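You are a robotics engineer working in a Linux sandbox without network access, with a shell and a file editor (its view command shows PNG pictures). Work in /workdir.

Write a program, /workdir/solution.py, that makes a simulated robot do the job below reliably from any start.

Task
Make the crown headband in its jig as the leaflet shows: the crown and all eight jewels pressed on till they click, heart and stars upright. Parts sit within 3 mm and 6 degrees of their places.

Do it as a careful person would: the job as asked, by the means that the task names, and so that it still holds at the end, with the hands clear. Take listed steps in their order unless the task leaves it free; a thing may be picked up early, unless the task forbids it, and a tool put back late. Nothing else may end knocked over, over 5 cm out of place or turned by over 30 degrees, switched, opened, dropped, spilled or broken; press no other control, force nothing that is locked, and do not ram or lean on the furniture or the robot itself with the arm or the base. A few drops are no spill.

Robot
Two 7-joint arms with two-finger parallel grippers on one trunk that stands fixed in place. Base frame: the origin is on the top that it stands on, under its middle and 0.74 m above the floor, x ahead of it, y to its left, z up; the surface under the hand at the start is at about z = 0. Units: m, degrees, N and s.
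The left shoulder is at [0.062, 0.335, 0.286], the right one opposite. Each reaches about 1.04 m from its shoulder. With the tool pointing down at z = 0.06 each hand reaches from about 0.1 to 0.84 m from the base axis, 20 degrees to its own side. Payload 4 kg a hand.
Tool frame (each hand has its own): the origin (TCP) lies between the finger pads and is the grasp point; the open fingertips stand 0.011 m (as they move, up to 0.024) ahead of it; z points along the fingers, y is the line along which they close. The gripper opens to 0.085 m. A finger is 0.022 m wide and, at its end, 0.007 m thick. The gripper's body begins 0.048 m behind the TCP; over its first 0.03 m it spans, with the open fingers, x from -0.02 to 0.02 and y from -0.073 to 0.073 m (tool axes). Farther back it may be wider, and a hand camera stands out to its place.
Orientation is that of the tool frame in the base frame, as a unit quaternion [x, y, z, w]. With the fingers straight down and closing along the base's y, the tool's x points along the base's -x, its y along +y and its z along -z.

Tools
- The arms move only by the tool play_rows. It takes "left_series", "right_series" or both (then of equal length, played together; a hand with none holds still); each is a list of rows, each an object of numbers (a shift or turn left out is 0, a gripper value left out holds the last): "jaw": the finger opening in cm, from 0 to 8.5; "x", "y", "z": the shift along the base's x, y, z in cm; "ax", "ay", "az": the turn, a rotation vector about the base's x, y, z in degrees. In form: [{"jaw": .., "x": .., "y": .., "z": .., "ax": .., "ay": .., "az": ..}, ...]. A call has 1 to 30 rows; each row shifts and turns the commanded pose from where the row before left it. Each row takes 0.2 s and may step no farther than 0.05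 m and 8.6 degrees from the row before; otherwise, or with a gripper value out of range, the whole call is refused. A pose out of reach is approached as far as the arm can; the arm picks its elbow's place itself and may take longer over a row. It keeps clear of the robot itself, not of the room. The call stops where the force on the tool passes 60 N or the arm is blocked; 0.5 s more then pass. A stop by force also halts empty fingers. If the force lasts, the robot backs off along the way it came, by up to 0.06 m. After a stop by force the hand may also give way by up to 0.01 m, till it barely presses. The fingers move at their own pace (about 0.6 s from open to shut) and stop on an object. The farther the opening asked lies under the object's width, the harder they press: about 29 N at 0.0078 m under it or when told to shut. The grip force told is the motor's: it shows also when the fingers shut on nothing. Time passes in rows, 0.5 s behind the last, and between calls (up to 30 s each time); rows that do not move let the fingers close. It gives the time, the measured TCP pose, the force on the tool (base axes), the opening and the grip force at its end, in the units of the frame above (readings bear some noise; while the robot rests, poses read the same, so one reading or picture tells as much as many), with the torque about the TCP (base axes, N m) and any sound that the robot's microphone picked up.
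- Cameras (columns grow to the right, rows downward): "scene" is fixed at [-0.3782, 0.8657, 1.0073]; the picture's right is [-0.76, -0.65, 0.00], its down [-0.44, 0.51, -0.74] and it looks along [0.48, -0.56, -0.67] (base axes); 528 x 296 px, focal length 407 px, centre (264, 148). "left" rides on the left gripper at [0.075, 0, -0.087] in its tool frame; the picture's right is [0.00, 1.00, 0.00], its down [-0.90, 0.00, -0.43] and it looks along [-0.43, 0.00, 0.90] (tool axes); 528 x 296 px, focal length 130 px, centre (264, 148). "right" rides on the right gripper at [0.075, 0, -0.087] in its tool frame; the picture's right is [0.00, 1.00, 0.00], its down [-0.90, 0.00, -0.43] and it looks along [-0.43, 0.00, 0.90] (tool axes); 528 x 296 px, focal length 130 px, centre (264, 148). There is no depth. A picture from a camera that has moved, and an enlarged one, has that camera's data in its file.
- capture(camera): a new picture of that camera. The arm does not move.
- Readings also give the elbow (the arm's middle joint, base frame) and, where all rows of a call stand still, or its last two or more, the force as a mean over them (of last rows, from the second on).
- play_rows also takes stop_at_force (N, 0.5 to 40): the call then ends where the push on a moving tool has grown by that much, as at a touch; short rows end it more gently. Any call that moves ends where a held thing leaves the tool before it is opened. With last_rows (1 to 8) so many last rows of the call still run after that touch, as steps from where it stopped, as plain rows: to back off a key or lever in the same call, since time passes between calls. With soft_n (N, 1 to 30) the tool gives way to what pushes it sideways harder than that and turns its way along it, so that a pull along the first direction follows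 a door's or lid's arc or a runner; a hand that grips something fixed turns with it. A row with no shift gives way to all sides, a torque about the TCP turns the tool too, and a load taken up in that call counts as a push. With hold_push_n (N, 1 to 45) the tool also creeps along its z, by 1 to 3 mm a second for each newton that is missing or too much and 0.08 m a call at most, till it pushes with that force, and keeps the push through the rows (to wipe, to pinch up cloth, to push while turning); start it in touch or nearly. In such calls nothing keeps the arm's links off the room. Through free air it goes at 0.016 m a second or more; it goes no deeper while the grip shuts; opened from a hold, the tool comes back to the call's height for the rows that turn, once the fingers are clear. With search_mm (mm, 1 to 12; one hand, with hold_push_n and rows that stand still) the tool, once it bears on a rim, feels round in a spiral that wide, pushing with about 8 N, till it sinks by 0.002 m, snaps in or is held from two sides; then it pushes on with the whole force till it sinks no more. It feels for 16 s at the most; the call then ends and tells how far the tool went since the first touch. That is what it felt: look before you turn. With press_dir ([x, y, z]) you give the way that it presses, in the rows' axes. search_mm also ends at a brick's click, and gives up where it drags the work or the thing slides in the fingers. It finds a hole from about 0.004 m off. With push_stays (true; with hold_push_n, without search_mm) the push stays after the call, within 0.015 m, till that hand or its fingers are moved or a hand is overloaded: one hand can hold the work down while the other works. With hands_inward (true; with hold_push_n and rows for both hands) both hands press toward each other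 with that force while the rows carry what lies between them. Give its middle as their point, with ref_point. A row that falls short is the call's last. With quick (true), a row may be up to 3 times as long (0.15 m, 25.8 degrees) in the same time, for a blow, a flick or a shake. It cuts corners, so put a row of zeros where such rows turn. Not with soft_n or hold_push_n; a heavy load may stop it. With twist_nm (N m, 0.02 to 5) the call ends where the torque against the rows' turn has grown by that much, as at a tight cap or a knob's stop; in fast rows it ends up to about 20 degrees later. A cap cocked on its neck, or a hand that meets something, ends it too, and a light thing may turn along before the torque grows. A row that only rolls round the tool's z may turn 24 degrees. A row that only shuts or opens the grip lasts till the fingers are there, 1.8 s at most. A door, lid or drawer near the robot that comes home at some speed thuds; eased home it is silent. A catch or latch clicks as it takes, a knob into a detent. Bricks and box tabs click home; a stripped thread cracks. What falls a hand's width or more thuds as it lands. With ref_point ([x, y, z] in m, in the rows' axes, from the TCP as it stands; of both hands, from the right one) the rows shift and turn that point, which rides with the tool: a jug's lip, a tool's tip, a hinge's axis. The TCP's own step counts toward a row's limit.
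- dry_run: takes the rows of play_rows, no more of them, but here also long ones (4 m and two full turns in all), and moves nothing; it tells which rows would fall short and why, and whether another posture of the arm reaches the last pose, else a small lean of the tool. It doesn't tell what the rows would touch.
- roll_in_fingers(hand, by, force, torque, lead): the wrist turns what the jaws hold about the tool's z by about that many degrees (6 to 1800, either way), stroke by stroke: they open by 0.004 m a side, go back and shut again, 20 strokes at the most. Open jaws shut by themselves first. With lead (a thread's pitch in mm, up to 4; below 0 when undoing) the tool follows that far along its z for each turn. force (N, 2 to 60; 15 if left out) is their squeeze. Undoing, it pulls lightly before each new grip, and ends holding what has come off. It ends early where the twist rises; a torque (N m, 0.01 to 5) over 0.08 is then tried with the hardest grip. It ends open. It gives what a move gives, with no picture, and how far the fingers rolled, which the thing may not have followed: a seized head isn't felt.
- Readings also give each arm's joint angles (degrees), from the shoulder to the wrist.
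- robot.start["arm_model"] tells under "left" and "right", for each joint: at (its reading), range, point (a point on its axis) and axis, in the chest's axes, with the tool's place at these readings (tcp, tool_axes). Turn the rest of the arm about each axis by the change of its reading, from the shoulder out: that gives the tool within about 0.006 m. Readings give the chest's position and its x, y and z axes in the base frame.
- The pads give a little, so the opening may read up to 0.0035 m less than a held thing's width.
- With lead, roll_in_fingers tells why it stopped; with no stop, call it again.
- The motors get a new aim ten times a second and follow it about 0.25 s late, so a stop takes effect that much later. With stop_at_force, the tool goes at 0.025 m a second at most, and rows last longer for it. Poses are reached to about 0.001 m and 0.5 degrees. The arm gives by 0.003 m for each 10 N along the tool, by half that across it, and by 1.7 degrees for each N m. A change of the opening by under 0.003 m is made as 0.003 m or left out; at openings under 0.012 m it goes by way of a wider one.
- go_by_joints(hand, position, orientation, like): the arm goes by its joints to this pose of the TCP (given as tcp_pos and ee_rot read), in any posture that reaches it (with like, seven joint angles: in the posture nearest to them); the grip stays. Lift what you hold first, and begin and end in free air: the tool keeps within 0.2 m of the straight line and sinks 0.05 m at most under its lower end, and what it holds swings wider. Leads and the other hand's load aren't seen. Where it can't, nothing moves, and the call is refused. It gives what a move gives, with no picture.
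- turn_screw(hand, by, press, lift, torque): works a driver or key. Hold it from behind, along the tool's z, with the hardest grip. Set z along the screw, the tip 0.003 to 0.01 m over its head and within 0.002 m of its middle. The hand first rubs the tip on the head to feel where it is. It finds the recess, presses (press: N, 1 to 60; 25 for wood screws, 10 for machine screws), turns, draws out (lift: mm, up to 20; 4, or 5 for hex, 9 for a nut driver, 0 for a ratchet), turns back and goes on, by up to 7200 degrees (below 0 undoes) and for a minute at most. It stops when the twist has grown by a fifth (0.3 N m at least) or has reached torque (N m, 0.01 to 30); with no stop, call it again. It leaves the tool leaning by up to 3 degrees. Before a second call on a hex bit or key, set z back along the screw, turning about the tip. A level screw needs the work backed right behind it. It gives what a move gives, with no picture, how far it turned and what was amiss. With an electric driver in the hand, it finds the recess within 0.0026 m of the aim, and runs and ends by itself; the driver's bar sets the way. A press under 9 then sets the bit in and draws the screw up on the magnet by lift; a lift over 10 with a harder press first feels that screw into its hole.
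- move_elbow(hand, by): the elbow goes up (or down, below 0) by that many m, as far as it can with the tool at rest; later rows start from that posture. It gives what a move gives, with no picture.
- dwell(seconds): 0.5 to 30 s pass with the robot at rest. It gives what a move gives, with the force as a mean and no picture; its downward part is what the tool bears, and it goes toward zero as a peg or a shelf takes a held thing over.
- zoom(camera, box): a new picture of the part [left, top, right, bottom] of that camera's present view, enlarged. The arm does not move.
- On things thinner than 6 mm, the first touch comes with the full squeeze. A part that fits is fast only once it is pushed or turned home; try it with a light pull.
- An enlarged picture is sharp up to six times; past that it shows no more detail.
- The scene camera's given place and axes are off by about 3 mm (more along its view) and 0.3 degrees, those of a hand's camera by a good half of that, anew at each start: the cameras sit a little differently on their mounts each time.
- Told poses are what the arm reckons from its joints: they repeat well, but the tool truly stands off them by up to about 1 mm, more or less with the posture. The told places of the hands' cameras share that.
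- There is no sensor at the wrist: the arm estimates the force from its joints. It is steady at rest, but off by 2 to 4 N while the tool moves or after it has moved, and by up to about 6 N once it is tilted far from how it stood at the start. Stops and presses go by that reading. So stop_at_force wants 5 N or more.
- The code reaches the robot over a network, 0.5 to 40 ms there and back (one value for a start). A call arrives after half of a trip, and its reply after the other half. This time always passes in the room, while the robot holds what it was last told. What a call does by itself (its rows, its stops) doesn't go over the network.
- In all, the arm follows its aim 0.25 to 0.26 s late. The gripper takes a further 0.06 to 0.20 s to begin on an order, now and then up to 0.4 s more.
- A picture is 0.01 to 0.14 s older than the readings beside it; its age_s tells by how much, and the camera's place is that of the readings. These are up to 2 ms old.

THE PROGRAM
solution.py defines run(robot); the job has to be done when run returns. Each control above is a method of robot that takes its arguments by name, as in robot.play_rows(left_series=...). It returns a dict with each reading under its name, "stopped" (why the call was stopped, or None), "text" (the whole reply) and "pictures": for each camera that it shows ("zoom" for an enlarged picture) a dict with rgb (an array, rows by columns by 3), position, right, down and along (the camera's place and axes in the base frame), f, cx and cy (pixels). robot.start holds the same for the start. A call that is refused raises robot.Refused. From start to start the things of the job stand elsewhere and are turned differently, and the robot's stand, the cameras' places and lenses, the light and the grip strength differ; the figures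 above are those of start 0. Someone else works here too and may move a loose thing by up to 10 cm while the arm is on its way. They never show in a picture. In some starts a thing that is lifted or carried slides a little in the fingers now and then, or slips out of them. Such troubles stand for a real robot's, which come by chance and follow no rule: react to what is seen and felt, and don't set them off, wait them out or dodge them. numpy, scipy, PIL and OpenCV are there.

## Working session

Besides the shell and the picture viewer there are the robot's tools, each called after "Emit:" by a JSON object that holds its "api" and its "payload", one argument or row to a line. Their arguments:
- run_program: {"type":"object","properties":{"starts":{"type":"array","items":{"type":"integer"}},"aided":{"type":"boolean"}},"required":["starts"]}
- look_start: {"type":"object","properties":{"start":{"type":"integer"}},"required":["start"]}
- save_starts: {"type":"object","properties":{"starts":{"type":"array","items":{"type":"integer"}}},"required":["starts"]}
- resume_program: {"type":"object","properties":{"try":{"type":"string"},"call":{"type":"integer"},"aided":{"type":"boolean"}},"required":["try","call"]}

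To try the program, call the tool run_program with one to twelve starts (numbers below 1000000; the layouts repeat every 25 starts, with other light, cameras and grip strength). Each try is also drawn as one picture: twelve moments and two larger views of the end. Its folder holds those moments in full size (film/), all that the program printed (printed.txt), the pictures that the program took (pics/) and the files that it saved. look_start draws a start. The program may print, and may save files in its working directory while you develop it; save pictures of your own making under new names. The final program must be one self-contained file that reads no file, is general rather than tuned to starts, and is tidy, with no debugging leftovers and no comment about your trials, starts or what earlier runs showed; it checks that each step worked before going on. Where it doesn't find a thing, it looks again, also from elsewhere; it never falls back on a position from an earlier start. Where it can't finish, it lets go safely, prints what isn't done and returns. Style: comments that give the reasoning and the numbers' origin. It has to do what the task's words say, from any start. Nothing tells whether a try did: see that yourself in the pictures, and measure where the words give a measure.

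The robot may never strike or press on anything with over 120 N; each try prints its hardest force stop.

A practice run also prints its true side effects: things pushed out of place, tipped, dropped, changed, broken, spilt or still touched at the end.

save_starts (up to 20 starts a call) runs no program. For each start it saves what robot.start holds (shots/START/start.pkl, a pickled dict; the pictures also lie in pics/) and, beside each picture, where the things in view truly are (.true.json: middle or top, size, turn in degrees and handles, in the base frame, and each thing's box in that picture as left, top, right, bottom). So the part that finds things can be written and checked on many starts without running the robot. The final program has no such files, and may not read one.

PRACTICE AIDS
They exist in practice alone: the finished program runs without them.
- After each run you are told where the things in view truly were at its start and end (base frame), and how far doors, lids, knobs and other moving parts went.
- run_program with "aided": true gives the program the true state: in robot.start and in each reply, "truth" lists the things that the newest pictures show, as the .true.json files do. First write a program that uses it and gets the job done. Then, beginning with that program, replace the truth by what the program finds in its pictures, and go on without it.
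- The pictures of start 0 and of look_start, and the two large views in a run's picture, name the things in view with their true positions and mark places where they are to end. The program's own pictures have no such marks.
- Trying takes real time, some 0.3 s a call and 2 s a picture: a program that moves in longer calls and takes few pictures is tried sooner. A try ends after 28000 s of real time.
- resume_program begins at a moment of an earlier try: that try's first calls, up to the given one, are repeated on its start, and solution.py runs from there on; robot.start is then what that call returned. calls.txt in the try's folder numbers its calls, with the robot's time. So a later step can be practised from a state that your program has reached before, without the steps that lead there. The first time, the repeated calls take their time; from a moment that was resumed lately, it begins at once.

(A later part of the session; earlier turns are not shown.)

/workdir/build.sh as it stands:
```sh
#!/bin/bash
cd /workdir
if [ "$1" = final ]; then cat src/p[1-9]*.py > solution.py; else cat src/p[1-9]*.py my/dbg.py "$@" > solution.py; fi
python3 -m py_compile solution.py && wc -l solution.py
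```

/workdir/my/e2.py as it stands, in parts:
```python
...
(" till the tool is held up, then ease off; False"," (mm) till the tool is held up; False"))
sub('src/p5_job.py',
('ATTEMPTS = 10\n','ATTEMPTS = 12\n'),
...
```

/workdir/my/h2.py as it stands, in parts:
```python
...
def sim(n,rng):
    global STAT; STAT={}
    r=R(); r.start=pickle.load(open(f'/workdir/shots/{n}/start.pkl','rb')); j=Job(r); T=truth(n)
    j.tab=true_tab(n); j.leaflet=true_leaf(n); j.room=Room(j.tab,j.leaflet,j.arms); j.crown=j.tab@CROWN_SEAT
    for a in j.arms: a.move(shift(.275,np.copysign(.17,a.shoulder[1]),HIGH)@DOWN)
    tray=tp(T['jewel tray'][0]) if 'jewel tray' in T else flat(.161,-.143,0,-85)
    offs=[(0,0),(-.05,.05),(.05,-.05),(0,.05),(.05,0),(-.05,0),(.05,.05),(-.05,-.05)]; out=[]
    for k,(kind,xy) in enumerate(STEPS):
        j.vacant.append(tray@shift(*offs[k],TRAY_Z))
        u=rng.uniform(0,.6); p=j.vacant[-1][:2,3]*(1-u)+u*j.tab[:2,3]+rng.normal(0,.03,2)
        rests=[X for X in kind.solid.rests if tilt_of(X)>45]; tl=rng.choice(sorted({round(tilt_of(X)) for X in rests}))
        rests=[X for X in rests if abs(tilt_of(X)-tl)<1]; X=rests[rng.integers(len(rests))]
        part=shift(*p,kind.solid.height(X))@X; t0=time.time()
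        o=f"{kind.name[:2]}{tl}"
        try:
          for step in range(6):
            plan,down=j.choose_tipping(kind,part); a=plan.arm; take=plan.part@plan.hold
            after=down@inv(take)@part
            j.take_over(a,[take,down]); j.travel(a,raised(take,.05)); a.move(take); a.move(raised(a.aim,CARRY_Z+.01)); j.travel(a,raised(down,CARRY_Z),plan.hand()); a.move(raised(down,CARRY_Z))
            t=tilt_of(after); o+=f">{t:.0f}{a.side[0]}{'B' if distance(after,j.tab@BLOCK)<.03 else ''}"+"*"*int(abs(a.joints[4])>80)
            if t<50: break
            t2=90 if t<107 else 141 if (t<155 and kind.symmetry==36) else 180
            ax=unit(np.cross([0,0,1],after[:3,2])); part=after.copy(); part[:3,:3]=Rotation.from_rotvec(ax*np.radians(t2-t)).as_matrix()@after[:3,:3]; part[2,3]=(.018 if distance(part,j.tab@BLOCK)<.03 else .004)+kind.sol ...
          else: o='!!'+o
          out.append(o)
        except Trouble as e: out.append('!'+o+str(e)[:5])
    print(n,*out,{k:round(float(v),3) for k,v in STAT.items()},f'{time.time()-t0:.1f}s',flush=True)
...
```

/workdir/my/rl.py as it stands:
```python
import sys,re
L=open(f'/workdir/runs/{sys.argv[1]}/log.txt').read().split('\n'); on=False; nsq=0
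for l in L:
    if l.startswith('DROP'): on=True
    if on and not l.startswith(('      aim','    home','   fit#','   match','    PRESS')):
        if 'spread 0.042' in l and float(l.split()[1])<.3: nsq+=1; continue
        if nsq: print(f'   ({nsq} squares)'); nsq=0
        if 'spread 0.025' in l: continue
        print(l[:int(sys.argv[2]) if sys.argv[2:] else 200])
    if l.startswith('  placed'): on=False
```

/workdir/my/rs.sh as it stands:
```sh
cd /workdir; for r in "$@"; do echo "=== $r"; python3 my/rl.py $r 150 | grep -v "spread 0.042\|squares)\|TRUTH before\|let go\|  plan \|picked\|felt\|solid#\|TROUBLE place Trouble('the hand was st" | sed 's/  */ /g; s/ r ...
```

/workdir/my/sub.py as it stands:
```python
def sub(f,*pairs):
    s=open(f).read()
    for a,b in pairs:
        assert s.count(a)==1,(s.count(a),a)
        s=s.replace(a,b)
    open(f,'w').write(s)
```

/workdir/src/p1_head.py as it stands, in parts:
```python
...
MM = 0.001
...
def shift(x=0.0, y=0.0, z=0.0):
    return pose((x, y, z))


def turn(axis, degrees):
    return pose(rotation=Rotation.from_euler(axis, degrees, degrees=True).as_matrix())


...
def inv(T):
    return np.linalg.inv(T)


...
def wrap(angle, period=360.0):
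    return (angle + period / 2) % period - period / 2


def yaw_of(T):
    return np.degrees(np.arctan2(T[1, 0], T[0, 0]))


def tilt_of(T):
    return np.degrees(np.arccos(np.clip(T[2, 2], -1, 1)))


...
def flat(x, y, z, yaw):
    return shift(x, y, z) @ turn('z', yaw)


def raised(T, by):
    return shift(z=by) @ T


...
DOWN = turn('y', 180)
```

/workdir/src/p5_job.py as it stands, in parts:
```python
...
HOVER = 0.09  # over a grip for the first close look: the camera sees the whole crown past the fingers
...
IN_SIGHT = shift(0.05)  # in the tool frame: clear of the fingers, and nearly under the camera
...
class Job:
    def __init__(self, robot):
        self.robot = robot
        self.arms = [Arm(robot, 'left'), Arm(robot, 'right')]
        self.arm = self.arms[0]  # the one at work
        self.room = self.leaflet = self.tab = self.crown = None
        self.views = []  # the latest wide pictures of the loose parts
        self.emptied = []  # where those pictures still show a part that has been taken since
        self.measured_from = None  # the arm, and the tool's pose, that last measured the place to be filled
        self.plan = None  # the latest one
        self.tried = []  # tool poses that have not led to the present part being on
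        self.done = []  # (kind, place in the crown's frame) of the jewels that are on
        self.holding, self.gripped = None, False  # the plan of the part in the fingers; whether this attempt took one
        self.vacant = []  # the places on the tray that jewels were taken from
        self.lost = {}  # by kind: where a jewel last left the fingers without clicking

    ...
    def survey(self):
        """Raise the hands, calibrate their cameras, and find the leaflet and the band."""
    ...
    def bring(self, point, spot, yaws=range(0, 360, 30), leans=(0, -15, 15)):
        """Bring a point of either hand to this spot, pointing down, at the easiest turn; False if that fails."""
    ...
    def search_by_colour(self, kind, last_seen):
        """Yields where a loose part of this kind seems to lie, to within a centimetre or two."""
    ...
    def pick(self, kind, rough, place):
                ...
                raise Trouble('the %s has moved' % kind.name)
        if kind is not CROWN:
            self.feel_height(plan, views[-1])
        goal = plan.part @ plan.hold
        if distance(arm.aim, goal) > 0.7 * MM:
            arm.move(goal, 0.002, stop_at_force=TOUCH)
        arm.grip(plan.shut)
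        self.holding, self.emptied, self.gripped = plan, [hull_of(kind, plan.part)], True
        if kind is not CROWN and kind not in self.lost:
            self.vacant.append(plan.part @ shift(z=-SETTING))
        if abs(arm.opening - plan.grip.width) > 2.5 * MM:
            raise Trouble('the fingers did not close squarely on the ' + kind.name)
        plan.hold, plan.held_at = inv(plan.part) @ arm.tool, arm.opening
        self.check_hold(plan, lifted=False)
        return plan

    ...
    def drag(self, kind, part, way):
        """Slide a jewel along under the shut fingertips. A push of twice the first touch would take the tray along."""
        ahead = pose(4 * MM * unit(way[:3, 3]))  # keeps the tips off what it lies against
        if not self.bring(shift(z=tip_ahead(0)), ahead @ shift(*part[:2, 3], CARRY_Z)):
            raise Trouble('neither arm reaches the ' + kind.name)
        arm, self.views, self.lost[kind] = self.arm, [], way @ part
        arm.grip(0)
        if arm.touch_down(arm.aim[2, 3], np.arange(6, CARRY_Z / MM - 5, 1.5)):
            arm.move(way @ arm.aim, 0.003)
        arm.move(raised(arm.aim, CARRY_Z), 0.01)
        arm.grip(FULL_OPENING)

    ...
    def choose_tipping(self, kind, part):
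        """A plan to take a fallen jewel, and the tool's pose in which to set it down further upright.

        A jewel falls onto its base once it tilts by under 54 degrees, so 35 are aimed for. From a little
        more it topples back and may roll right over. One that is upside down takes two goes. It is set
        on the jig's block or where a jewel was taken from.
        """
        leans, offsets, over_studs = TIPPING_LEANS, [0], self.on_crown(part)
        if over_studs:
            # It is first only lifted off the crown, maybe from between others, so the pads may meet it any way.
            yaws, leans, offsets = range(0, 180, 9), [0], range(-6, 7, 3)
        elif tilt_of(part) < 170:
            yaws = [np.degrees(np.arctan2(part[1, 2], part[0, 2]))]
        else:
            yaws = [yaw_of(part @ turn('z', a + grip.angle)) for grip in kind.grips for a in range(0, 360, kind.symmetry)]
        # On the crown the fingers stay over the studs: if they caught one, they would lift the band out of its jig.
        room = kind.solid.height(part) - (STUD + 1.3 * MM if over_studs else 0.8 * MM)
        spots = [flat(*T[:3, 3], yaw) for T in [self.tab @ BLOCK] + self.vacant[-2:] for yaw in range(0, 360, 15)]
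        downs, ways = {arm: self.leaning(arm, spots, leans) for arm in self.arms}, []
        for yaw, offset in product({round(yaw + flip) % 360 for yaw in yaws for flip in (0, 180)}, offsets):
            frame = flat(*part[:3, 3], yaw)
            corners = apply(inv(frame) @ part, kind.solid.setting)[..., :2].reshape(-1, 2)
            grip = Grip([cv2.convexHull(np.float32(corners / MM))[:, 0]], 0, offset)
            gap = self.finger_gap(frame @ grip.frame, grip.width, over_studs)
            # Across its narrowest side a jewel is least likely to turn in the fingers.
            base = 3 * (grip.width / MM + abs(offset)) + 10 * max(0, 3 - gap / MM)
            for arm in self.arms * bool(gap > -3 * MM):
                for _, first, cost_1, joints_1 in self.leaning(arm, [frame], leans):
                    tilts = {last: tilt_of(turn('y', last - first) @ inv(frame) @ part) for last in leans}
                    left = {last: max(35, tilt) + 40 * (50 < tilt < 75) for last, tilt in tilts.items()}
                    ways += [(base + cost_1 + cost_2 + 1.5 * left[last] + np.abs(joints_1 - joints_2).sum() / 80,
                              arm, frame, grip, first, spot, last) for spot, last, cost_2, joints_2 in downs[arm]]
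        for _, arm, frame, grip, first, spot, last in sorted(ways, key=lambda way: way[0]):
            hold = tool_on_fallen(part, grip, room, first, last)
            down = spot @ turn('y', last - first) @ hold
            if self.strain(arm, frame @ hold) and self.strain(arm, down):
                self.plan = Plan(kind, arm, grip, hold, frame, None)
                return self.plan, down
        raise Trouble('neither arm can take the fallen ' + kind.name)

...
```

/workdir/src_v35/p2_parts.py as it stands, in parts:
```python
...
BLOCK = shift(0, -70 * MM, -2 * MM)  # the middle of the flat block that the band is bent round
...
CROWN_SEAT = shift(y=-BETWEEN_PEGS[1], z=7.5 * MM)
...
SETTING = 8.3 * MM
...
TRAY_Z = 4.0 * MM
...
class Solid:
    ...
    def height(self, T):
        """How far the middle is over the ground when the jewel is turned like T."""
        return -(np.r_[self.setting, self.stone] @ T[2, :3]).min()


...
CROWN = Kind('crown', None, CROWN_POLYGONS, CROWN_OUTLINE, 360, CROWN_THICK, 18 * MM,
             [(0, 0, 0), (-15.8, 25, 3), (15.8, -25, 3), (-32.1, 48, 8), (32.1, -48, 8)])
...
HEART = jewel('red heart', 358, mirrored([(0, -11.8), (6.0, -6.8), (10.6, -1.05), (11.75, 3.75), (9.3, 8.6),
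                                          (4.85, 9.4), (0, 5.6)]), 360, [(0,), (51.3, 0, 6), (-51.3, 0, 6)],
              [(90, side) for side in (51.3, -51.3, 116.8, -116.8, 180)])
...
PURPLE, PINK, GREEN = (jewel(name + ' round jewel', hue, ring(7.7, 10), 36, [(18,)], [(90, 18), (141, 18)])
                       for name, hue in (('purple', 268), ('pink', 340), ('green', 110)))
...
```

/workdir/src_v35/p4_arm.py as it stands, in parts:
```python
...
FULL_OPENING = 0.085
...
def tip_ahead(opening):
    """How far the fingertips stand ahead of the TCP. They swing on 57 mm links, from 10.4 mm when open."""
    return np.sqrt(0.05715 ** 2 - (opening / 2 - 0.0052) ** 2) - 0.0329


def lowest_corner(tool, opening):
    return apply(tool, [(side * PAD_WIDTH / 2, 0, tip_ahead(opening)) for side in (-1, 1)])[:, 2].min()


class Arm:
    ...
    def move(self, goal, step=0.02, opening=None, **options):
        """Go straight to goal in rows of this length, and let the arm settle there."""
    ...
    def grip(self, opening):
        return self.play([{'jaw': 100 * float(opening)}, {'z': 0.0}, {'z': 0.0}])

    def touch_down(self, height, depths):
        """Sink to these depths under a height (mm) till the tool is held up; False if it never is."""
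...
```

```bash
cd /workdir; bash my/rs.sh 037_start148 | cut -c1-260 | head -70; sed -n 1,40p runs/037_start145/log.txt | cut -c1-220
```

```text
=== 037_start148
survey leaflet [ 345.2 -150.9    0. ] yaw -58.0 tilt 0.0 tab [ 285. -273.   20.] yaw -42.0 tilt 0.0 mounts ['[ 0.83  0.6  -2.39] [-0.04 -0.01  0.01]', '[-0.98  0.16 -2.24] [-0.12 -0.07  0.14]']
== crown t=9.2 [ 137. -209.   18.] yaw 40.0 tilt 0.0 
  plan left across 0 tool [ 131.5 -202.5   26.9] yaw 40.0 tilt 0.0 spin 0 gap [33, 45]
  tab [ 287.2 -278.2   20.2] yaw -44.9 tilt 0.0
   match 0.87 [ 137. -211.   18.] yaw 36.0 tilt 0.0
   fit#0 sight crown n=1 q=0.89 d=[-1.   -1.36 -3.16] [3.87 0.05 1.47] | [ 137.  -212.7   14.8] yaw 37.5 tilt 3.9
   fit#1 sight crown n=1 q=0.89 d=[-2.38 -2.82 -3.15] [ 3.86 -0.08 -2.53] | [ 137.  -212.7   14.8] yaw 37.5 tilt 3.9
  plan left across 0 tool [ 132.2 -206.4   24.3] yaw 37.5 tilt 3.9 spin 0 gap [39, 45]
   fit#2 pick crown n=2 q=0.90 d=[-0.08 -0.13 -0.42] [ 0.17  0.15 -0.06] | [ 137.  -212.8   14.4] yaw 37.4 tilt 4.0
   fit#3 pick crown n=1 q=0.95 d=[ 0.16 -0.01  0.1 ] [ 0.09 -0.04  0.01] | [ 137.1 -212.7   14.5] yaw 37.4 tilt 4.1
   fit#4 pick crown n=3 q=0.90 d=[-0.04  0.01 -0.17] [0.12 0.06 0.02] | [ 136.9 -212.8   14.2] yaw 37.4 tilt 4.2
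   fit#5 pick crown n=1 q=0.95 d=[0.07 0.1  0.  ] [-0.01 -0.02  0.02] | [ 136.9 -212.7   14.3] yaw 37.5 tilt 4.1
 TROUBLE pick Trouble('the fingers did not close squarely on the crown') t=49.0
  let go
== crown t=64.9 [ 139.2 -218.2   18. ] yaw 40.0 tilt 0.0 
  plan left across 1 tool [ 159.  -201.2   29.5] yaw 24.2 tilt 0.0 spin 0 gap [41, 48]
   match 0.85 [ 141.2 -218.2   18. ] yaw 36.0 tilt 0.0
   fit#6 sight crown n=1 q=0.94 d=[-2.35 -0.18 -2.87] [ 3.7  -0.15  1.78] | [ 139.4 -219.7   15.1] yaw 37.8 tilt 3.7
   fit#7 sight crown n=1 q=0.94 d=[-0.82 -1.31 -2.87] [ 3.7  -0.28 -2.22] | [ 139.4 -219.7   15.1] yaw 37.8 tilt 3.7
  plan left across 1 tool [ 160.3 -204.1   26.7] yaw 22.0 tilt 3.7 spin 0 gap [46, 48]
   fit#8 pick crown n=2 q=0.92 d=[-0.6  -0.06 -1.29] [-0.16  0.42  0.02] | [ 138.9 -220.    13.8] yaw 37.8 tilt 3.5
   fit#9 pick crown n=1 q=0.94 d=[ 0.26 -0.01  0.13] [-0.03  0.01  0.  ] | [ 139.1 -219.9   14. ] yaw 37.8 tilt 3.5
   fit#10 pick crown n=3 q=0.87 d=[ 0.06  0.05 -0.1 ] [0.04 0.12 0.01] | [ 138.9 -220.    13.7] yaw 37.8 tilt 3.6
   fit#11 pick crown n=1 q=0.93 d=[0.32 0.09 0.19] [ 0.03 -0.06 -0.06] | [ 139.2 -219.7   13.9] yaw 37.8 tilt 3.6
   fit#12 check_hold crown n=2 q=0.95 d=[ 0.37 -0.23  0.43] [-0.31  0.42 -0.2 ] | [ 139.4 -219.9   14.2] yaw 37.7 tilt 3.3
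  picked w 65.5/66.1 grip 35.8
   !! place 83.8 ['stopped in row 5 (left hand): the held thing left the tool; the commanded pose is now the measured one']
 TROUBLE place Trouble('the crown has slipped in the fingers, or out of them') t=83.8
  let go
== crown t=97.8 [ 139.2 -214.2   18. ] yaw 40.0 tilt 0.0 
  plan left across 3 tool [ 184.6 -192.3   31. ] yaw 7.9 tilt 0.0 spin 0 gap [40, 57]
   match 0.82 [ 143.2 -212.2   18. ] yaw 42.0 tilt 0.0
   fit#13 sight crown n=1 q=0.97 d=[-4.19  0.38 -3.47] [ 3.93 -0.2  -3.2 ] | [ 139.8 -214.7   14.5] yaw 38.8 tilt 3.9
   fit#14 sight crown n=1 q=0.97 d=[ 0.15 -0.8  -3.48] [ 3.93 -0.13 -1.2 ] | [ 139.8 -214.7   14.5] yaw 38.8 tilt 3.9
  plan left across 3 tool [ 186.2 -194.5   26.7] yaw 6.8 tilt 3.9 spin 0 gap [46, 57]
   fit#15 pick crown n=2 q=0.93 d=[-0.5   0.09 -0.93] [ 0.06  0.42 -0.11] | [ 139.4 -214.9   13.6] yaw 38.7 tilt 4.0
   fit#16 pick crown n=1 q=0.98 d=[ 0.11 -0.11  0.07] [ 0.02  0.01 -0.03] | [ 139.5 -214.9   13.7] yaw 38.7 tilt 4.0
   fit#17 pick crown n=3 q=0.89 d=[ 0.25 -0.11  0.39] [ 0.07 -0.13 -0.01] | [ 139.6 -214.8   14. ] yaw 38.7 tilt 4.1
   fit#18 pick crown n=1 q=0.85 d=[ 0.06 -0.06  0.2 ] [-0.04  0.12 -0.  ] | [ 139.7 -214.8   14.2] yaw 38.7 tilt 4.0
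   fit#19 check_hold crown n=2 q=0.84 d=[ 0.08 -0.2   0.5 ] [0.22 0.34 0.47] | [ 139.9 -214.9   14.5] yaw 39.2 tilt 4.3
```

View /workdir/runs/037_start148/film.png

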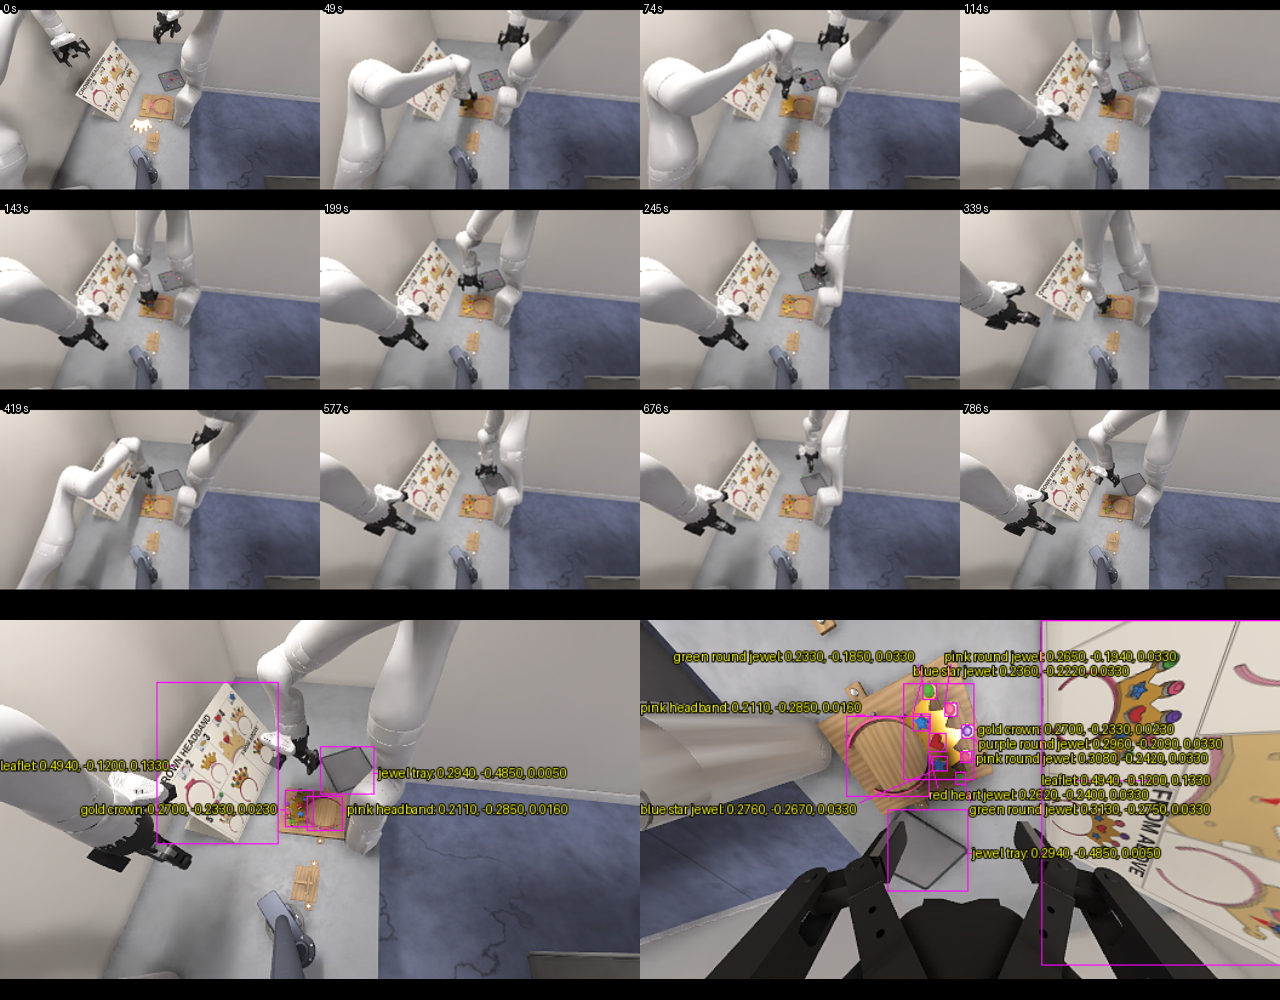

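```bash
cd /workdir; sed -n '/== green/,$p' runs/037_start148/log.txt | grep -v "solid#\|aim \|fit#\|match " | cut -c1-250 | tail -62
```

```text
 TROUBLE place Trouble('the hand was stopped on its way') t=382.3
  let go
== green round jewel t=403.8 [ 372.8 -329.9   12.3] yaw 135.8 tilt 39.0 TILT 141
  way#130 room 21 None
  tipping left w 15.4 take [ 373.8 -328.2   30.9] yaw 60.0 tilt 15.0 down [ 386.7 -455.6   15.1] yaw -30.0 tilt 45.0
   touch True tips 0.9 F 4.2
   halved 1
   halved 1
   touch True tips 4.6 F 1.9
  tipped part [ 372.  -331.2    9.3] yaw -120.0 tilt 0.0 held 15.5 t=460.8
== green round jewel t=470.0 [ 426.  -474.    12.3] yaw -110.0 tilt 90.0 TILT 90
  way#143 room 21 [-24.   6.]
   touch True tips 18.9 F 1.3
  dragged t=503.6
== green round jewel t=505.4 [ 403.3 -467.4   12.3] yaw -110.0 tilt 90.0 TILT 90
  tipping right w 15.4 take [ 403.3 -467.4   30. ] yaw -20.0 tilt 0.0 down [ 399.8 -463.1   21.7] yaw -15.0 tilt 0.0
   touch True tips 9.2 F 2.3
   touch True tips 9.6 F 7.1
  tipped part [ 405.1 -468.5   16.5] yaw 160.0 tilt 0.0 held 15.5 t=538.4
== green round jewel t=540.8 [ 397.8 -462.5   12.3] yaw -100.0 tilt 90.0 TILT 90
  way#164 room 21 [-19.   5.]
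   touch True tips 18.5 F 6.4
  dragged t=574.5
== green round jewel t=576.4 [ 377.9 -457.4   12.3] yaw -100.0 tilt 90.0 TILT 90
  tipping right w 15.4 take [ 377.9 -457.4   30. ] yaw -10.0 tilt 0.0 down [ 399.8 -463.1   21.7] yaw 15.0 tilt 0.0
   touch True tips 9.2 F 5.0
   !! tip_up 602.8 ["stopped in row 8 (right hand): the force on the tool changed by as much as was asked; the commanded pose now lies on the row's line, as far along as t"]
   touch True tips 9.1 F 5.0
  tipped part [ 379.8 -458.2   16.5] yaw 170.0 tilt 0.0 held 14.9 t=611.3
== green round jewel t=613.4 [ 399.  -462.7   12.3] yaw -70.0 tilt 90.0 TILT 90
  way#185 room 21 [19. -5.]
   touch True tips 14.8 F 4.3
  dragged t=649.5
== green round jewel t=651.4 [ 409.7 -462.7   12.3] yaw 0.0 tilt 0.0 TILT 0
  plan right across 0 tool [ 409.7 -462.7   29.7] yaw 54.0 tilt 0.0 spin -72 gap [57, 74]
  plan right across 0 tool [ 406.8 -463.8   22.7] yaw 50.9 tilt 0.0 spin -72 gap [55, 74]
   !! pick 667.2 ["stopped in row 7 (right hand): the force on the tool changed by as much as was asked; the commanded pose now lies on the row's line, as far along as t"]
 TROUBLE pick Trouble('something is in the way of the hand at the green round jewel') t=667.2
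  let go
== green round jewel t=673.8 [ 409.  -461.6   12.3] yaw 0.0 tilt 0.0 TILT 0
  way#209 room 21 [ 11. -11.]
   touch True tips 11.8 F 5.2
  dragged t=711.3
== green round jewel t=713.1 [ 417.7 -470.7   12.3] yaw 0.0 tilt 0.0 TILT 0
  plan right across 0 tool [ 417.7 -470.7   29.7] yaw 90.0 tilt 0.0 spin -36 gap [56, 74]
  plan right across 0 tool [ 417.1 -473.1   22.8] yaw 86.8 tilt 0.0 spin -36 gap [54, 74]
   touch True tips 0.1 F 7.0
   felt 8.4 (seen 7.4) tool over goal 0.6
  picked w 14.9/14.6 grip 26.5
   !! swing 736.8 [0.3632, -0.327, 0.0809] ['stopped (right hand): the held thing left the tool; the commanded pose is now the measured one']
 TROUBLE place Trouble('the hand was stopped on its way') t=736.8
  let go
== green round jewel t=743.2 [ 377.4 -344.6   12.3] yaw 12.0 tilt 0.0 TILT 0
  way#236 room 21 None
  plan right across 0 tool [ 377.4 -344.6   29.7] yaw 102.0 tilt 0.0 spin -36 gap [63, 74]
  plan right across 0 tool [ 378.3 -347.7   23.5] yaw 102.5 tilt 0.0 spin 144 gap [61, 74]
   touch True tips 0.0 F 11.2
   felt 8.3 (seen 7.0) tool over goal -0.7
  picked w 14.9/14.6 grip 26.9
    home [ 313.2 -275.    53.3] q [ 10.4  23.9  -2.2 139.6   3.3  16.7  96.8]
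    PRESS True [ 0.6 -0.1 -1.1]
  placed t=780.8
```

```bash
cd /workdir; cat > my/dragx.py <<'EOF'

# ---- experiment: how hard may a drag press ----
def things(job):
    r = job.robot.capture(camera=job.arm.side); tr = r.get('truth', []); return tr['things'] if isinstance(tr, dict) else tr
def near(job, word, p):
    return min((t for t in things(job) if word in t['name']), key=lambda t: np.linalg.norm(np.array(t['centre'][:2]) - p[:2]))
def run(robot):
    job = Job(robot); job.survey(); job.crown = job.tab @ CROWN_SEAT
    part = next(job.search_by_colour(PURPLE, job.tab))
    job.bring(IN_SIGHT, shift(*part[:2, 3], HOVER)); arm = job.arm
    tray = np.array(near(job, 'tray', part[:3, 3])['centre'])
    for lying in (0, 1):
        t = near(job, 'purple', part[:3, 3]); part = flat(*t['centre'][:2], 0.0123, t.get('yaw', 0))
        if lying:
            job.bring(shift(z=tip_ahead(0.02)), shift(*part[:2, 3], 0.06), leans=[0]); arm = job.arm
            yaw = yaw_of(arm.aim @ inv(DOWN)); F = flat(*part[:2, 3], 0.008, yaw)
            g = F @ turn('y', -30) @ shift(z=0.0025) @ DOWN @ shift(z=-tip_ahead(0.015))
            arm.move(raised(g, 0.04), opening=0.025); arm.move(g, 0.005); arm.grip(0.003); arm.move(raised(g, 0.03), 0.01)
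            d = F @ turn('y', 45) @ inv(F @ turn('y', -30)) @ g
            arm.move(raised(d, 0.04)); arm.move(raised(d, 0.006), 0.005); arm.grip(0.025); arm.move(raised(d, 0.06), 0.005)
        for k, keep in enumerate((0.6, 1.0, 1.4, 2.0, 2.8, 1.0, 1.4, 2.0)):
            job.bring(IN_SIGHT, shift(*part[:2, 3], HOVER), leans=[0])
            t = near(job, 'purple', part[:3, 3]); c0 = np.array(t['centre']); y0 = np.array(near(job, 'tray', c0)['centre'])
            a = np.arctan2(*(tray - c0)[1::-1]) + np.pi / 2 * (k % 4)
            way = shift(0.015 * np.cos(a), 0.015 * np.sin(a))
            job.bring(shift(z=tip_ahead(0)), shift(*c0[:2], 0.026), leans=[0]); arm = job.arm
            arm.grip(0); arm.move(raised(arm.aim, -0.003), 0.002); lag = (arm.tool - arm.aim)[2, 3]; f0 = arm.force[2]
            ok = arm.touch_down(arm.aim[2, 3], np.arange(1.5, 16, 1.5)); over = (arm.tool - arm.aim)[2, 3] - lag; f1 = arm.force[2]
            arm.move(raised(arm.aim, over - keep * MM)); f2 = arm.force[2]
            arm.move(way @ arm.aim, 0.003); f3 = arm.force.copy(); l3 = (arm.tool - arm.aim)[2, 3] - lag
            arm.move(raised(arm.aim, 0.05), 0.01); arm.grip(FULL_OPENING)
            t2 = near(job, 'purple', c0); c1 = np.array(t2['centre']); y1 = np.array(near(job, 'tray', c0)['centre']); part = shift(*c1)
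            print(f"tilt {t['tilt']}>{t2['tilt']} keep {keep} over {over*1e3:.1f} end {l3*1e3:.1f} F {f1-f0:.1f} {f2-f0:.1f} {f3[2]-f0:.1f} jewel {np.linalg.norm((c1-c0)[:2])*1e3:.0f} tray {np.linalg.norm((y1-y0)[:2])*1e3:.0f}")
EOF
./build.sh my/dragx.py
```

```text
1822 solution.py
```

Emit:
{"api": "run_program", "payload": {
  "starts": [148,7],
  "aided": true
}}

```text
start 148: the program ran to its end; ended at 327 s after 331 calls; force stops 0; side effects: none; picture: runs/038_start148/film.png
truly, at the start (base frame, m): gold crown middle [0.177, -0.107, 0.007], turned 50.0 degrees; red heart jewel middle [0.337, -0.495, 0.01], turned 6.0 degrees; blue star jewel middle [0.306, -0.43, 0.01], turned -5.0 degrees; blue star jewel middle [0.369, -0.557, 0.01], turned -39.0 degrees; pink round jewel middle [0.384, -0.51, 0.01], turned -10.0 degrees; purple round jewel middle [0.353, -0.447, 0.01], turned -19.0 degrees; pink round jewel middle [0.321, -0.541, 0.01], turned 1.0 degrees; green round jewel middle [0.4, -0.463, 0.01], turned -19.0 degrees; leaflet middle [0.494, -0.12, 0.133], turned -53.0 degrees; jewel tray middle [0.337, -0.494, 0.005], turned -19.0 degrees; pink headband middle [0.211, -0.284, 0.016], turned -45.0 degrees
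truly, at the end (base frame, m): gold crown middle [0.177, -0.107, 0.007], turned 50.0 degrees; red heart jewel middle [0.332, -0.506, 0.01], turned 5.0 degrees; blue star jewel middle [0.302, -0.44, 0.01], turned -6.0 degrees; blue star jewel middle [0.361, -0.568, 0.01], turned -40.0 degrees; green round jewel middle [0.267, -0.535, 0.01], turned -20.0 degrees; pink round jewel middle [0.379, -0.522, 0.01], turned -11.0 degrees; purple round jewel middle [0.362, -0.437, 0.011], turned -66.0 degrees; pink round jewel middle [0.314, -0.552, 0.01], turned 0.0 degrees; green round jewel middle [0.396, -0.475, 0.01], turned -20.0 degrees; jewel tray middle [0.331, -0.504, 0.005], turned -20.0 degrees; pink headband middle [0.211, -0.284, 0.016], turned -45.0 degrees; leaflet middle [0.494, -0.12, 0.133], turned -53.0 degrees
tilt 0>0 keep 0.6 over 1.7 end 0.5 F 5.5 3.3 3.0 jewel 15 tray 0
tilt 0>0 keep 1.0 over 1.9 end 1.1 F 6.8 5.0 2.8 jewel 12 tray 0
tilt 0>0 keep 1.4 over 1.6 end 1.6 F 5.9 6.0 4.3 jewel 14 tray 0
tilt 0>0 keep 2.0 over 1.5 end 2.0 F 5.3 5.3 4.1 jewel 15 tray 0
tilt 0>0 keep 2.8 over 1.5 end 3.1 F 6.0 8.5 9.0 jewel 14 tray 13
tilt 0>0 keep 1.0 over 1.8 end 1.1 F 4.2 1.9 3.4 jewel 13 tray 0
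tilt 0>0 keep 1.4 over 1.4 end 1.5 F 3.7 3.7 4.2 jewel 14 tray 1
tilt 0>0 keep 2.0 over 2.0 end 2.0 F 6.5 6.5 5.7 jewel 15 tray 0
tilt 90>90 keep 0.6 over 1.6 end 0.6 F 4.6 3.2 1.3 jewel 10 tray 10
tilt 90>90 keep 1.0 over 1.5 end 1.0 F 4.7 3.1 2.6 jewel 9 tray 8
tilt 90>90 keep 1.4 over 1.6 end 1.4 F 5.6 5.6 4.4 jewel 11 tray 11
tilt 90>90 keep 2.0 over 2.1 end 1.9 F 5.4 5.3 4.9 jewel 10 tray 6
tilt 90>90 keep 2.8 over 1.8 end 2.8 F 5.6 5.6 6.8 jewel 14 tray 13
tilt 90>90 keep 1.0 over 2.0 end 1.5 F 2.1 2.3 2.2 jewel 9 tray 8
tilt 90>90 keep 1.4 over 1.9 end 1.6 F 4.7 3.0 2.1 jewel 9 tray 9
tilt 90>90 keep 2.0 over 1.4 end 1.9 F 4.3 4.3 4.6 jewel 12 tray 12

start 7: the program ran to its end; ended at 345 s after 354 calls; force stops 0; side effects: none; picture: runs/038_start7/film.png
truly, at the start (base frame, m): gold crown middle [0.132, -0.17, 0.014], turned 42.0 degrees; red heart jewel middle [0.396, -0.502, 0.01], turned -33.0 degrees; blue star jewel middle [0.413, -0.431, 0.01], turned -44.0 degrees; blue star jewel middle [0.381, -0.57, 0.01], turned -78.0 degrees; green round jewel middle [0.327, -0.485, 0.01], turned -58.0 degrees; pink round jewel middle [0.423, -0.543, 0.01], turned -49.0 degrees; purple round jewel middle [0.439, -0.475, 0.01], turned -58.0 degrees; pink round jewel middle [0.354, -0.527, 0.01], turned -38.0 degrees; leaflet middle [0.443, -0.105, 0.133], turned -34.0 degrees; jewel tray middle [0.396, -0.501, 0.005], turned -58.0 degrees; pink headband middle [0.246, -0.32, 0.016], turned -45.0 degrees
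truly, at the end (base frame, m): gold crown middle [0.132, -0.17, 0.014], turned 42.0 degrees; red heart jewel middle [0.396, -0.5, 0.01], turned -33.0 degrees; blue star jewel middle [0.413, -0.429, 0.01], turned -44.0 degrees; blue star jewel middle [0.381, -0.568, 0.01], turned -78.0 degrees; green round jewel middle [0.327, -0.483, 0.01], turned -58.0 degrees; pink round jewel middle [0.423, -0.541, 0.01], turned -49.0 degrees; purple round jewel middle [0.468, -0.476, 0.01], turned -74.0 degrees; pink round jewel middle [0.354, -0.526, 0.01], turned -38.0 degrees; green round jewel middle [0.465, -0.515, 0.01], turned -58.0 degrees; jewel tray middle [0.396, -0.499, 0.005], turned -58.0 degrees; pink headband middle [0.246, -0.32, 0.016], turned -45.0 degrees; leaflet middle [0.443, -0.105, 0.133], turned -34.0 degrees
tilt 0>0 keep 0.6 over 1.3 end 0.8 F 1.8 2.8 3.6 jewel 15 tray 0
tilt 0>0 keep 1.0 over 2.6 end 1.2 F 6.2 2.0 2.8 jewel 15 tray 0
tilt 0>0 keep 1.4 over 1.6 end 1.2 F 1.5 1.5 3.1 jewel 14 tray 0
tilt 0>0 keep 2.0 over 2.5 end 2.0 F 5.0 3.1 3.6 jewel 13 tray 1
tilt 0>0 keep 2.8 over 1.3 end 3.0 F -0.6 4.0 5.0 jewel 13 tray 1
tilt 0>0 keep 1.0 over 2.7 end 1.1 F 5.7 1.5 3.9 jewel 13 tray 1
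tilt 0>0 keep 1.4 over 2.6 end 1.4 F 7.2 5.1 6.3 jewel 14 tray 0
tilt 0>0 keep 2.0 over 1.3 end 2.0 F 4.5 7.0 4.8 jewel 14 tray 0
tilt 180>180 keep 0.6 over 1.5 end 0.7 F 1.4 -0.7 -0.6 jewel 14 tray 0
tilt 180>180 keep 1.0 over 2.6 end 1.2 F 7.0 3.0 3.0 jewel 13 tray 0
tilt 180>180 keep 1.4 over 2.7 end 1.4 F 7.3 3.3 3.1 jewel 13 tray 0
tilt 180>180 keep 2.0 over 1.7 end 1.8 F 3.5 3.5 3.5 jewel 16 tray 1
tilt 180>180 keep 2.8 over 2.4 end 2.9 F 9.6 9.5 7.7 jewel 13 tray 0
tilt 180>180 keep 1.0 over 1.6 end 1.1 F 3.3 3.3 2.7 jewel 13 tray 0
tilt 180>180 keep 1.4 over 1.4 end 1.6 F 1.5 1.5 3.5 jewel 14 tray 0
tilt 180>180 keep 2.0 over 1.4 end 1.9 F 2.1 4.4 1.6 jewel 12 tray 1
```

```bash
cd /workdir; cat > /tmp/e4.py <<'EOF'
import sys; sys.path.insert(0,'my')
from sub import sub
sub('src/p5_job.py',
('''        """Slide a jewel along under the shut fingertips. A push of twice the first touch would take the tray along."""
''','''        """Slide a jewel along under the shut fingertips, with a push of about 3 N; more would take the tray along."""
'''),
("""            arm.move(way @ arm.aim, 0.003)
""","""            ground = lowest_corner(arm.tool, 0) - kind.solid.height(part) - kind.solid.height(turn('x', 180) @ part)
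            # On its side, a jewel digs into the tray and won't slide. It is then tall enough to be gripped over the rim.
            if not (45 < tilt_of(part) < 170 and abs(ground - TRAY_Z) < 2.5 * MM):
                arm.move(raised(arm.aim, (arm.tool - arm.aim)[2, 3] - 1.5 * MM))
                arm.move(way @ arm.aim, 0.003)
"""),
("""        self.vacant = []  # the places on the tray that jewels were taken from
""","""        self.vacant = None  # where the heart was taken from: a free spot in the middle of the tray
"""),
("""        if kind is not CROWN and kind not in self.lost:
            self.vacant.append(plan.part @ shift(z=-SETTING))
""","""        if kind is HEART and self.vacant is None:
            self.vacant = plan.part @ shift(z=-SETTING)
"""),
("""for T in [self.tab @ BLOCK] + self.vacant[-2:] for yaw""","""for T in (self.tab @ BLOCK, self.vacant) for yaw"""),
("""        on the jig's block or where a jewel was taken from.
""","""        on the jig's block or in the middle of the tray. Where it lies awkwardly, it is only moved and turned.
"""),
("""                    ways += [(base + cost_1 + cost_2 + 1.5 * left[last] + np.abs(joints_1 - joints_2).sum() / 80,
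                              arm, frame, grip, first, spot, last) for spot, last, cost_2, joints_2 in downs[arm]]
""","""                    for spot, last, cost_2, joints_2 in downs[arm]:
                        in_vain = last == first and not over_studs and abs(wrap(yaw_of(spot) - yaw)) < 60
                        cost = base + cost_1 + cost_2 + 1.5 * left[last] + 30 * in_vain + np.abs(joints_1 - joints_2).sum() / 80
                        ways.append((cost, arm, frame, grip, first, spot, last))
"""))
sub('my/h2.py',
("""        j.vacant.append(tray@shift(*offs[k],TRAY_Z))
        u=rng.uniform(0,.6); p=j.vacant[-1][:2,3]*(1-u)""","""        j.vacant=tray@shift(0,0,TRAY_Z)
        u=rng.uniform(0,.6); p=(tray@shift(*offs[k]))[:2,3]*(1-u)"""))
EOF
python3 /tmp/e4.py; cat my/hh.sh; bash my/hh.sh 1 2>&1 | cut -c1-230
```

```text
export OMP_NUM_THREADS=1; cd /workdir; (python3 my/h.py $1 $(seq 0 12) > /tmp/h0 2>&1 & python3 my/h.py $1 $(seq 13 24) > /tmp/h1 2>&1; wait); cat /tmp/h0 /tmp/h1
0 r1/3/37 r1/9/34 r0/0/45 r0/3/36 r0/0/42 r0/3/51 r0/0/36 r0/0/53 r0/0/43 {'gap': 0.033, 'arms': 0.161, 'carry': 0.082}
1 l0/0/30 r0/3/49 r0/6/34 r0/0/58 r0/0/54 r0/0/50 r0/0/61 r0/3/44 r0/6/66 {'gap': 0.029, 'arms': 0.15, 'carry': 0.082}
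2 r0/0/36 l0/0/46 l0/0/39 l0/0/23 l0/6/52 r0/3/34 l0/9/25 l0/0/31 l0/6/24 {'gap': 0.022, 'arms': 0.126, 'carry': 0.12}
3 r0/0/43 l0/0/46 l0/0/49 l0/9/22 l0/0/36 l0/0/36 l0/0/40 r0/0/39 r0/3/22 {'gap': 0.018, 'arms': 0.151, 'carry': 0.083}
4 l0/0/40 r0/3/49 r0/6/45 r0/0/44 r0/0/33 r0/0/38 r0/0/50 r0/3/34 r0/3/67 {'gap': 0.031, 'arms': 0.224, 'detour': 1.0, 'carry': 0.091}
5 l3/0/7 r0/3/46 r0/6/63 r0/0/53 r0/0/36 r0/0/52 r0/0/49 r0/3/53 r0/0/65 {'gap': 0.006, 'arms': 0.133, 'detour': 1.0, 'carry': 0.083}
6 r0/0/40 l0/0/36 l0/0/52 l0/0/46 l0/0/38 l0/0/46 l0/0/34 l0/3/36 l0/0/45 {'gap': 0.03, 'arms': 0.149, 'carry': 0.081}
7 l0/0/35 r0/3/52 r0/6/46 r0/0/48 r0/0/43 r0/0/45 r0/0/58 r0/3/41 r0/0/60 {'gap': 0.027, 'arms': 0.157, 'detour': 1.0, 'carry': 0.082}
8 l0/0/43 r0/3/59 r0/6/54 r0/0/51 r0/0/41 r0/0/37 r0/0/57 r0/3/50 r0/0/50 {'gap': 0.029, 'arms': 0.202, 'carry': 0.082}
9 l0/18/28 r0/3/64 r0/6/60 r0/0/36 r0/0/38 r0/0/40 r0/3/50 r0/3/41 r0/0/58 {'gap': 0.028, 'arms': 0.132, 'detour': 2.0, 'carry': 0.082}
10 l0/0/37 r0/3/50 r0/6/64 r0/0/40 r0/0/56 r0/0/47 r0/0/55 r0/3/57 r0/0/52 {'gap': 0.03, 'arms': 0.206, 'detour': 1.0, 'carry': 0.082}
11 l0/0/25 r0/3/48 r0/6/40 r0/0/44 r0/0/37 r0/0/36 r0/0/34 r0/3/44 r0/0/36 {'gap': 0.036, 'arms': 0.193, 'detour': 1.0, 'carry': 0.126}
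12 l0/0/44 r0/3/52 r0/6/48 r0/0/54 r0/0/40 r0/0/57 r0/0/52 r0/3/51 r0/0/64 {'gap': 0.035, 'arms': 0.223, 'carry': 0.082}
13 l0/0/26 r1/6/61 r0/12/58 r0/9/40 r0/0/59 r0/3/45 r0/0/63 r0/6/44 r0/0/64 {'gap': 0.028, 'arms': 0.203, 'carry': 0.082}
14 l0/9/26 r0/3/44 r0/6/54 r0/0/45 r0/0/41 r0/0/43 r0/0/46 r0/3/47 r0/0/59 {'gap': 0.026, 'arms': 0.153, 'detour': 3.0, 'carry': 0.092}
15 l0/0/36 r0/3/55 r0/6/58 r0/0/54 r0/0/44 r0/0/38 r0/3/66 r0/3/36 r0/0/62 {'gap': 0.028, 'arms': 0.165, 'carry': 0.082}
16 r0/0/45 l0/0/24 l0/0/38 l0/6/21 l0/0/38 l0/0/32 l0/0/53 l0/3/54 l0/0/50 {'gap': 0.023, 'arms': 0.135, 'carry': 0.082}
17 r0/0/49 l0/0/49 l0/0/64 l0/0/61 r0/3/39 l0/0/37 l0/0/44 l0/0/34 l0/0/27 {'gap': 0.025, 'arms': 0.129, 'carry': 0.082}
18 l0/0/37 r0/3/61 r0/6/59 r0/0/51 r0/0/48 r0/0/56 r0/0/57 r0/3/38 r0/0/66 {'gap': 0.031, 'arms': 0.209, 'detour': 1.0, 'carry': 0.082}
19 l0/0/36 r0/3/53 r0/6/57 r0/0/55 r0/0/58 r0/0/44 r0/0/53 r0/3/59 r0/0/61 {'gap': 0.035, 'arms': 0.199, 'detour': 3.0, 'carry': 0.082}
20 l1/0/33 r0/3/60 r0/6/36 r0/0/51 r0/0/34 r0/0/51 r0/0/37 r0/3/40 r0/0/50 {'gap': 0.027, 'arms': 0.169, 'carry': 0.16, 'detour': 2.0}
21 l2/3/10 r0/3/44 r0/6/48 r0/0/50 r0/0/56 r0/0/57 r0/0/66 r0/3/46 r0/0/60 {'gap': 0.01, 'arms': 0.112, 'detour': 2.0, 'carry': 0.082}
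22 l0/0/32 r0/3/39 r0/6/43 r0/0/54 r0/0/36 r0/0/47 r0/0/56 r0/3/44 r0/0/49 {'gap': 0.031, 'arms': 0.19, 'detour': 1.0, 'carry': 0.082}
23 l0/0/41 r0/3/64 r0/6/59 r0/0/46 r0/0/60 r0/0/59 r0/0/62 r0/3/54 r0/0/66 {'gap': 0.035, 'arms': 0.211, 'carry': 0.082}
24 l0/0/45 r0/3/62 r0/6/48 r0/0/58 r0/0/50 r0/0/53 r0/0/64 r0/3/53 r0/0/63 {'gap': 0.028, 'arms': 0.198, 'carry': 0.082}
```

```bash
cd /workdir; export OMP_NUM_THREADS=1; (timeout 560 python3 my/h2.py 1 $(seq 0 12) > /tmp/h0 2>&1 & timeout 560 python3 my/h2.py 1 $(seq 13 24) > /tmp/h1 2>&1; wait); cat /tmp/h0 /tmp/h1 | cut -c1-260
```

```text
0 re90>32rB bl180>92l>30l bl180>92l>30l pu180>92l>30l pi90>30rB pi141>81l>30l gr180>92r>30l gr90>30l {'gap': 0.023, 'arms': 0.069, 'carry': 0.15, 'detour': 14.0} 0.4s
1 re90>47l bl90>32r bl90>30lB pu180>92l>30r pi141>81r>30r pi90>30r gr180>92l>30r gr180>92l>30r {'gap': 0.035, 'arms': 0.134, 'carry': 0.097, 'detour': 5.0} 0.7s
2 re90>30l bl180>92l>32l !bl90neith pu180>92l>32l pi180>92l>32l pi180>92l>32l gr180>92l>32l gr180>92l>32l {'gap': 0.019, 'arms': 0.158, 'carry': 0.094, 'detour': 1.0} 0.7s
3 re180>92l>32l bl180>92l>32l bl180>92l>32l pu90>30l pi90>32l pi141>81l>32l gr90>30l gr90>30l {'gap': 0.03, 'arms': 0.113, 'detour': 16.0, 'carry': 0.15} 0.2s
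4 re90>30lB bl90>30rB bl90>30lB pu180>92l>30r pi141>81r>30r pi90>30r gr180>92l>30r gr141>111rB>83l>30r {'gap': 0.015, 'arms': 0.106, 'detour': 4.0, 'carry': 0.162} 1.4s
5 re180>105r>30r bl90>30lB bl180>92lB>45l pu90>30lB pi180>92lB>45lB pi180>105lB>30r gr90>30r gr90>90r>30r {'gap': 0.015, 'arms': 0.133, 'carry': 0.12, 'detour': 3.0} 0.4s
6 re90>32l bl180>92l>30l bl90>30l pu90>30lB pi141>81l>32l pi180>92l>30lB gr90>30l gr90>30l {'gap': 0.034, 'arms': 0.078, 'carry': 0.096, 'detour': 5.0} 0.2s
7 re90>30lB bl90>30r bl90>30r pu90>30r pi90>30r pi141>81r>30r gr141>81r>30r gr141>81lB>32l {'gap': -0.001, 'arms': 0.089, 'detour': 4.0, 'carry': 0.108} 1.1s
8 re90>30lB bl90>30r bl90>32r pu90>30r pi90>30r pi180>92l>30r gr180>92l>30r gr180>92lB>32l {'gap': 0.03, 'arms': 0.112, 'detour': 8.0, 'carry': 0.128} 0.7s
9 re90>30lB bl90>30lB bl180>92lB>32l pu141>81r>30r pi90>30r pi90>30r gr180>92l>30r gr90>30r {'gap': 0.03, 'arms': 0.118, 'detour': 4.0, 'carry': 0.12} 0.2s
10 re180>92l>30r bl180>92l>30r bl180>92r>90r>30r pu180>92lB>32l pi90>30r pi180>92l>30r gr90>30rB gr180>92lB>32l {'gap': 0.029, 'arms': 0.085, 'detour': 4.0, 'carry': 0.15} 0.5s
11 re90>30r bl90>30r bl90>90r>30r pu141>81r>30r pi141>81r>90r>30r pi141>81lB>45l gr141>81r>30r gr141>81r>30r {'gap': 0.015, 'arms': 0.166, 'carry': 0.12, 'detour': 3.0} 0.5s
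12 re180>105r>30r bl180>92r>30r bl90>30r pu180>92l>30r pi141>81r>30r pi141>111rB>83l>30r gr90>30lB gr180>92l>30r {'gap': 0.013, 'arms': 0.076, 'carry': 0.12, 'detour': 9.0} 1.1s
13 re90>30r bl90>30r bl90>30rB pu180>92lB>32l pi141>83r*>30r pi90>30lB gr141>81lB>47l gr180>92l>30r {'gap': 0.012, 'arms': 0.066, 'carry': 0.15, 'detour': 10.0} 0.5s
14 re90>30lB bl90>30lB bl90>30r pu90>30r pi90>30r pi180>92r>30r gr141>81r>30r gr90>30r {'gap': 0.032, 'arms': 0.146, 'detour': 4.0, 'carry': 0.12} 0.2s
15 re90>30r bl180>92l>30r bl90>30r pu180>92r>30r pi141>81lB>32l pi141>81r>30r gr90>30lB gr90>30lB {'gap': 0.015, 'arms': 0.126, 'carry': 0.12, 'detour': 4.0} 0.4s
16 re180>92l>30rB bl180>92l>32l bl180>92l>30rB pu141>81rB>45rB pi141>81l>30l pi141>83l>32l gr180>92lB>45rB gr90>47l {'gap': 0.007, 'arms': 0.113, 'carry': 0.15, 'detour': 3.0} 0.3s
17 re180>92l>32l bl90>30l bl180>92lB>32r* pu90>30l pi90>30l pi180>92l>32l gr90>30l gr141>81l>32l {'gap': 0.015, 'arms': 0.134, 'detour': 17.0, 'carry': 0.152} 0.8s
18 re180>92l>30r bl90>30r bl90>45r pu180>92l>30r pi90>30lB pi180>92l>30r gr90>30lB gr90>90r>30r {'gap': 0.031, 'arms': 0.086, 'detour': 2.0, 'carry': 0.12} 0.5s
19 re180>92l>30r bl90>30r bl90>30r pu141>81r>30r pi141>81r>30r pi90>30r gr141>81lB>32l gr141>81r>30r {'gap': 0.029, 'arms': 0.086, 'carry': 0.108} 0.5s
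20 re90>30r bl180>92r>30r bl180>92r>30r pu180>92lB>45l pi180>92r>30r pi141>81r>30r gr180>92r>30r gr141>81r>30r {'gap': 0.033, 'arms': 0.087, 'carry': 0.141, 'detour': 7.0} 0.4s
21 re180>92r>30r bl180>92l>30r bl180>92r>30r pu141>81lB>32l pi141>81r>30r pi141>81lB>32l gr90>30lB gr180>92lB>32l {'gap': 0.029, 'arms': 0.103, 'carry': 0.137, 'detour': 4.0} 0.6s
22 re90>30r bl90>30r bl180>92r>30r pu90>30r pi90>30r pi141>81r>30r gr141>81r>30r gr90>30r {'gap': 0.036, 'arms': 0.234, 'carry': 0.12, 'detour': 5.0} 0.2s
23 re90>47l bl90>30r bl90>30r pu90>30lB pi90>30lB pi90>30lB gr90>30lB gr141>126r>81r>30r {'gap': -0.002, 'arms': 0.118, 'carry': 0.12, 'detour': 4.0} 0.7s
24 re90>90r>30lB bl180>92l>30r bl180>92r>90r>30r pu141>81lB>32l pi141>81r>30r pi141>81r>30r gr141>81r>30r gr90>30r {'gap': 0.029, 'arms': 0.12, 'carry': 0.12, 'detour': 5.0} 0.2s
```

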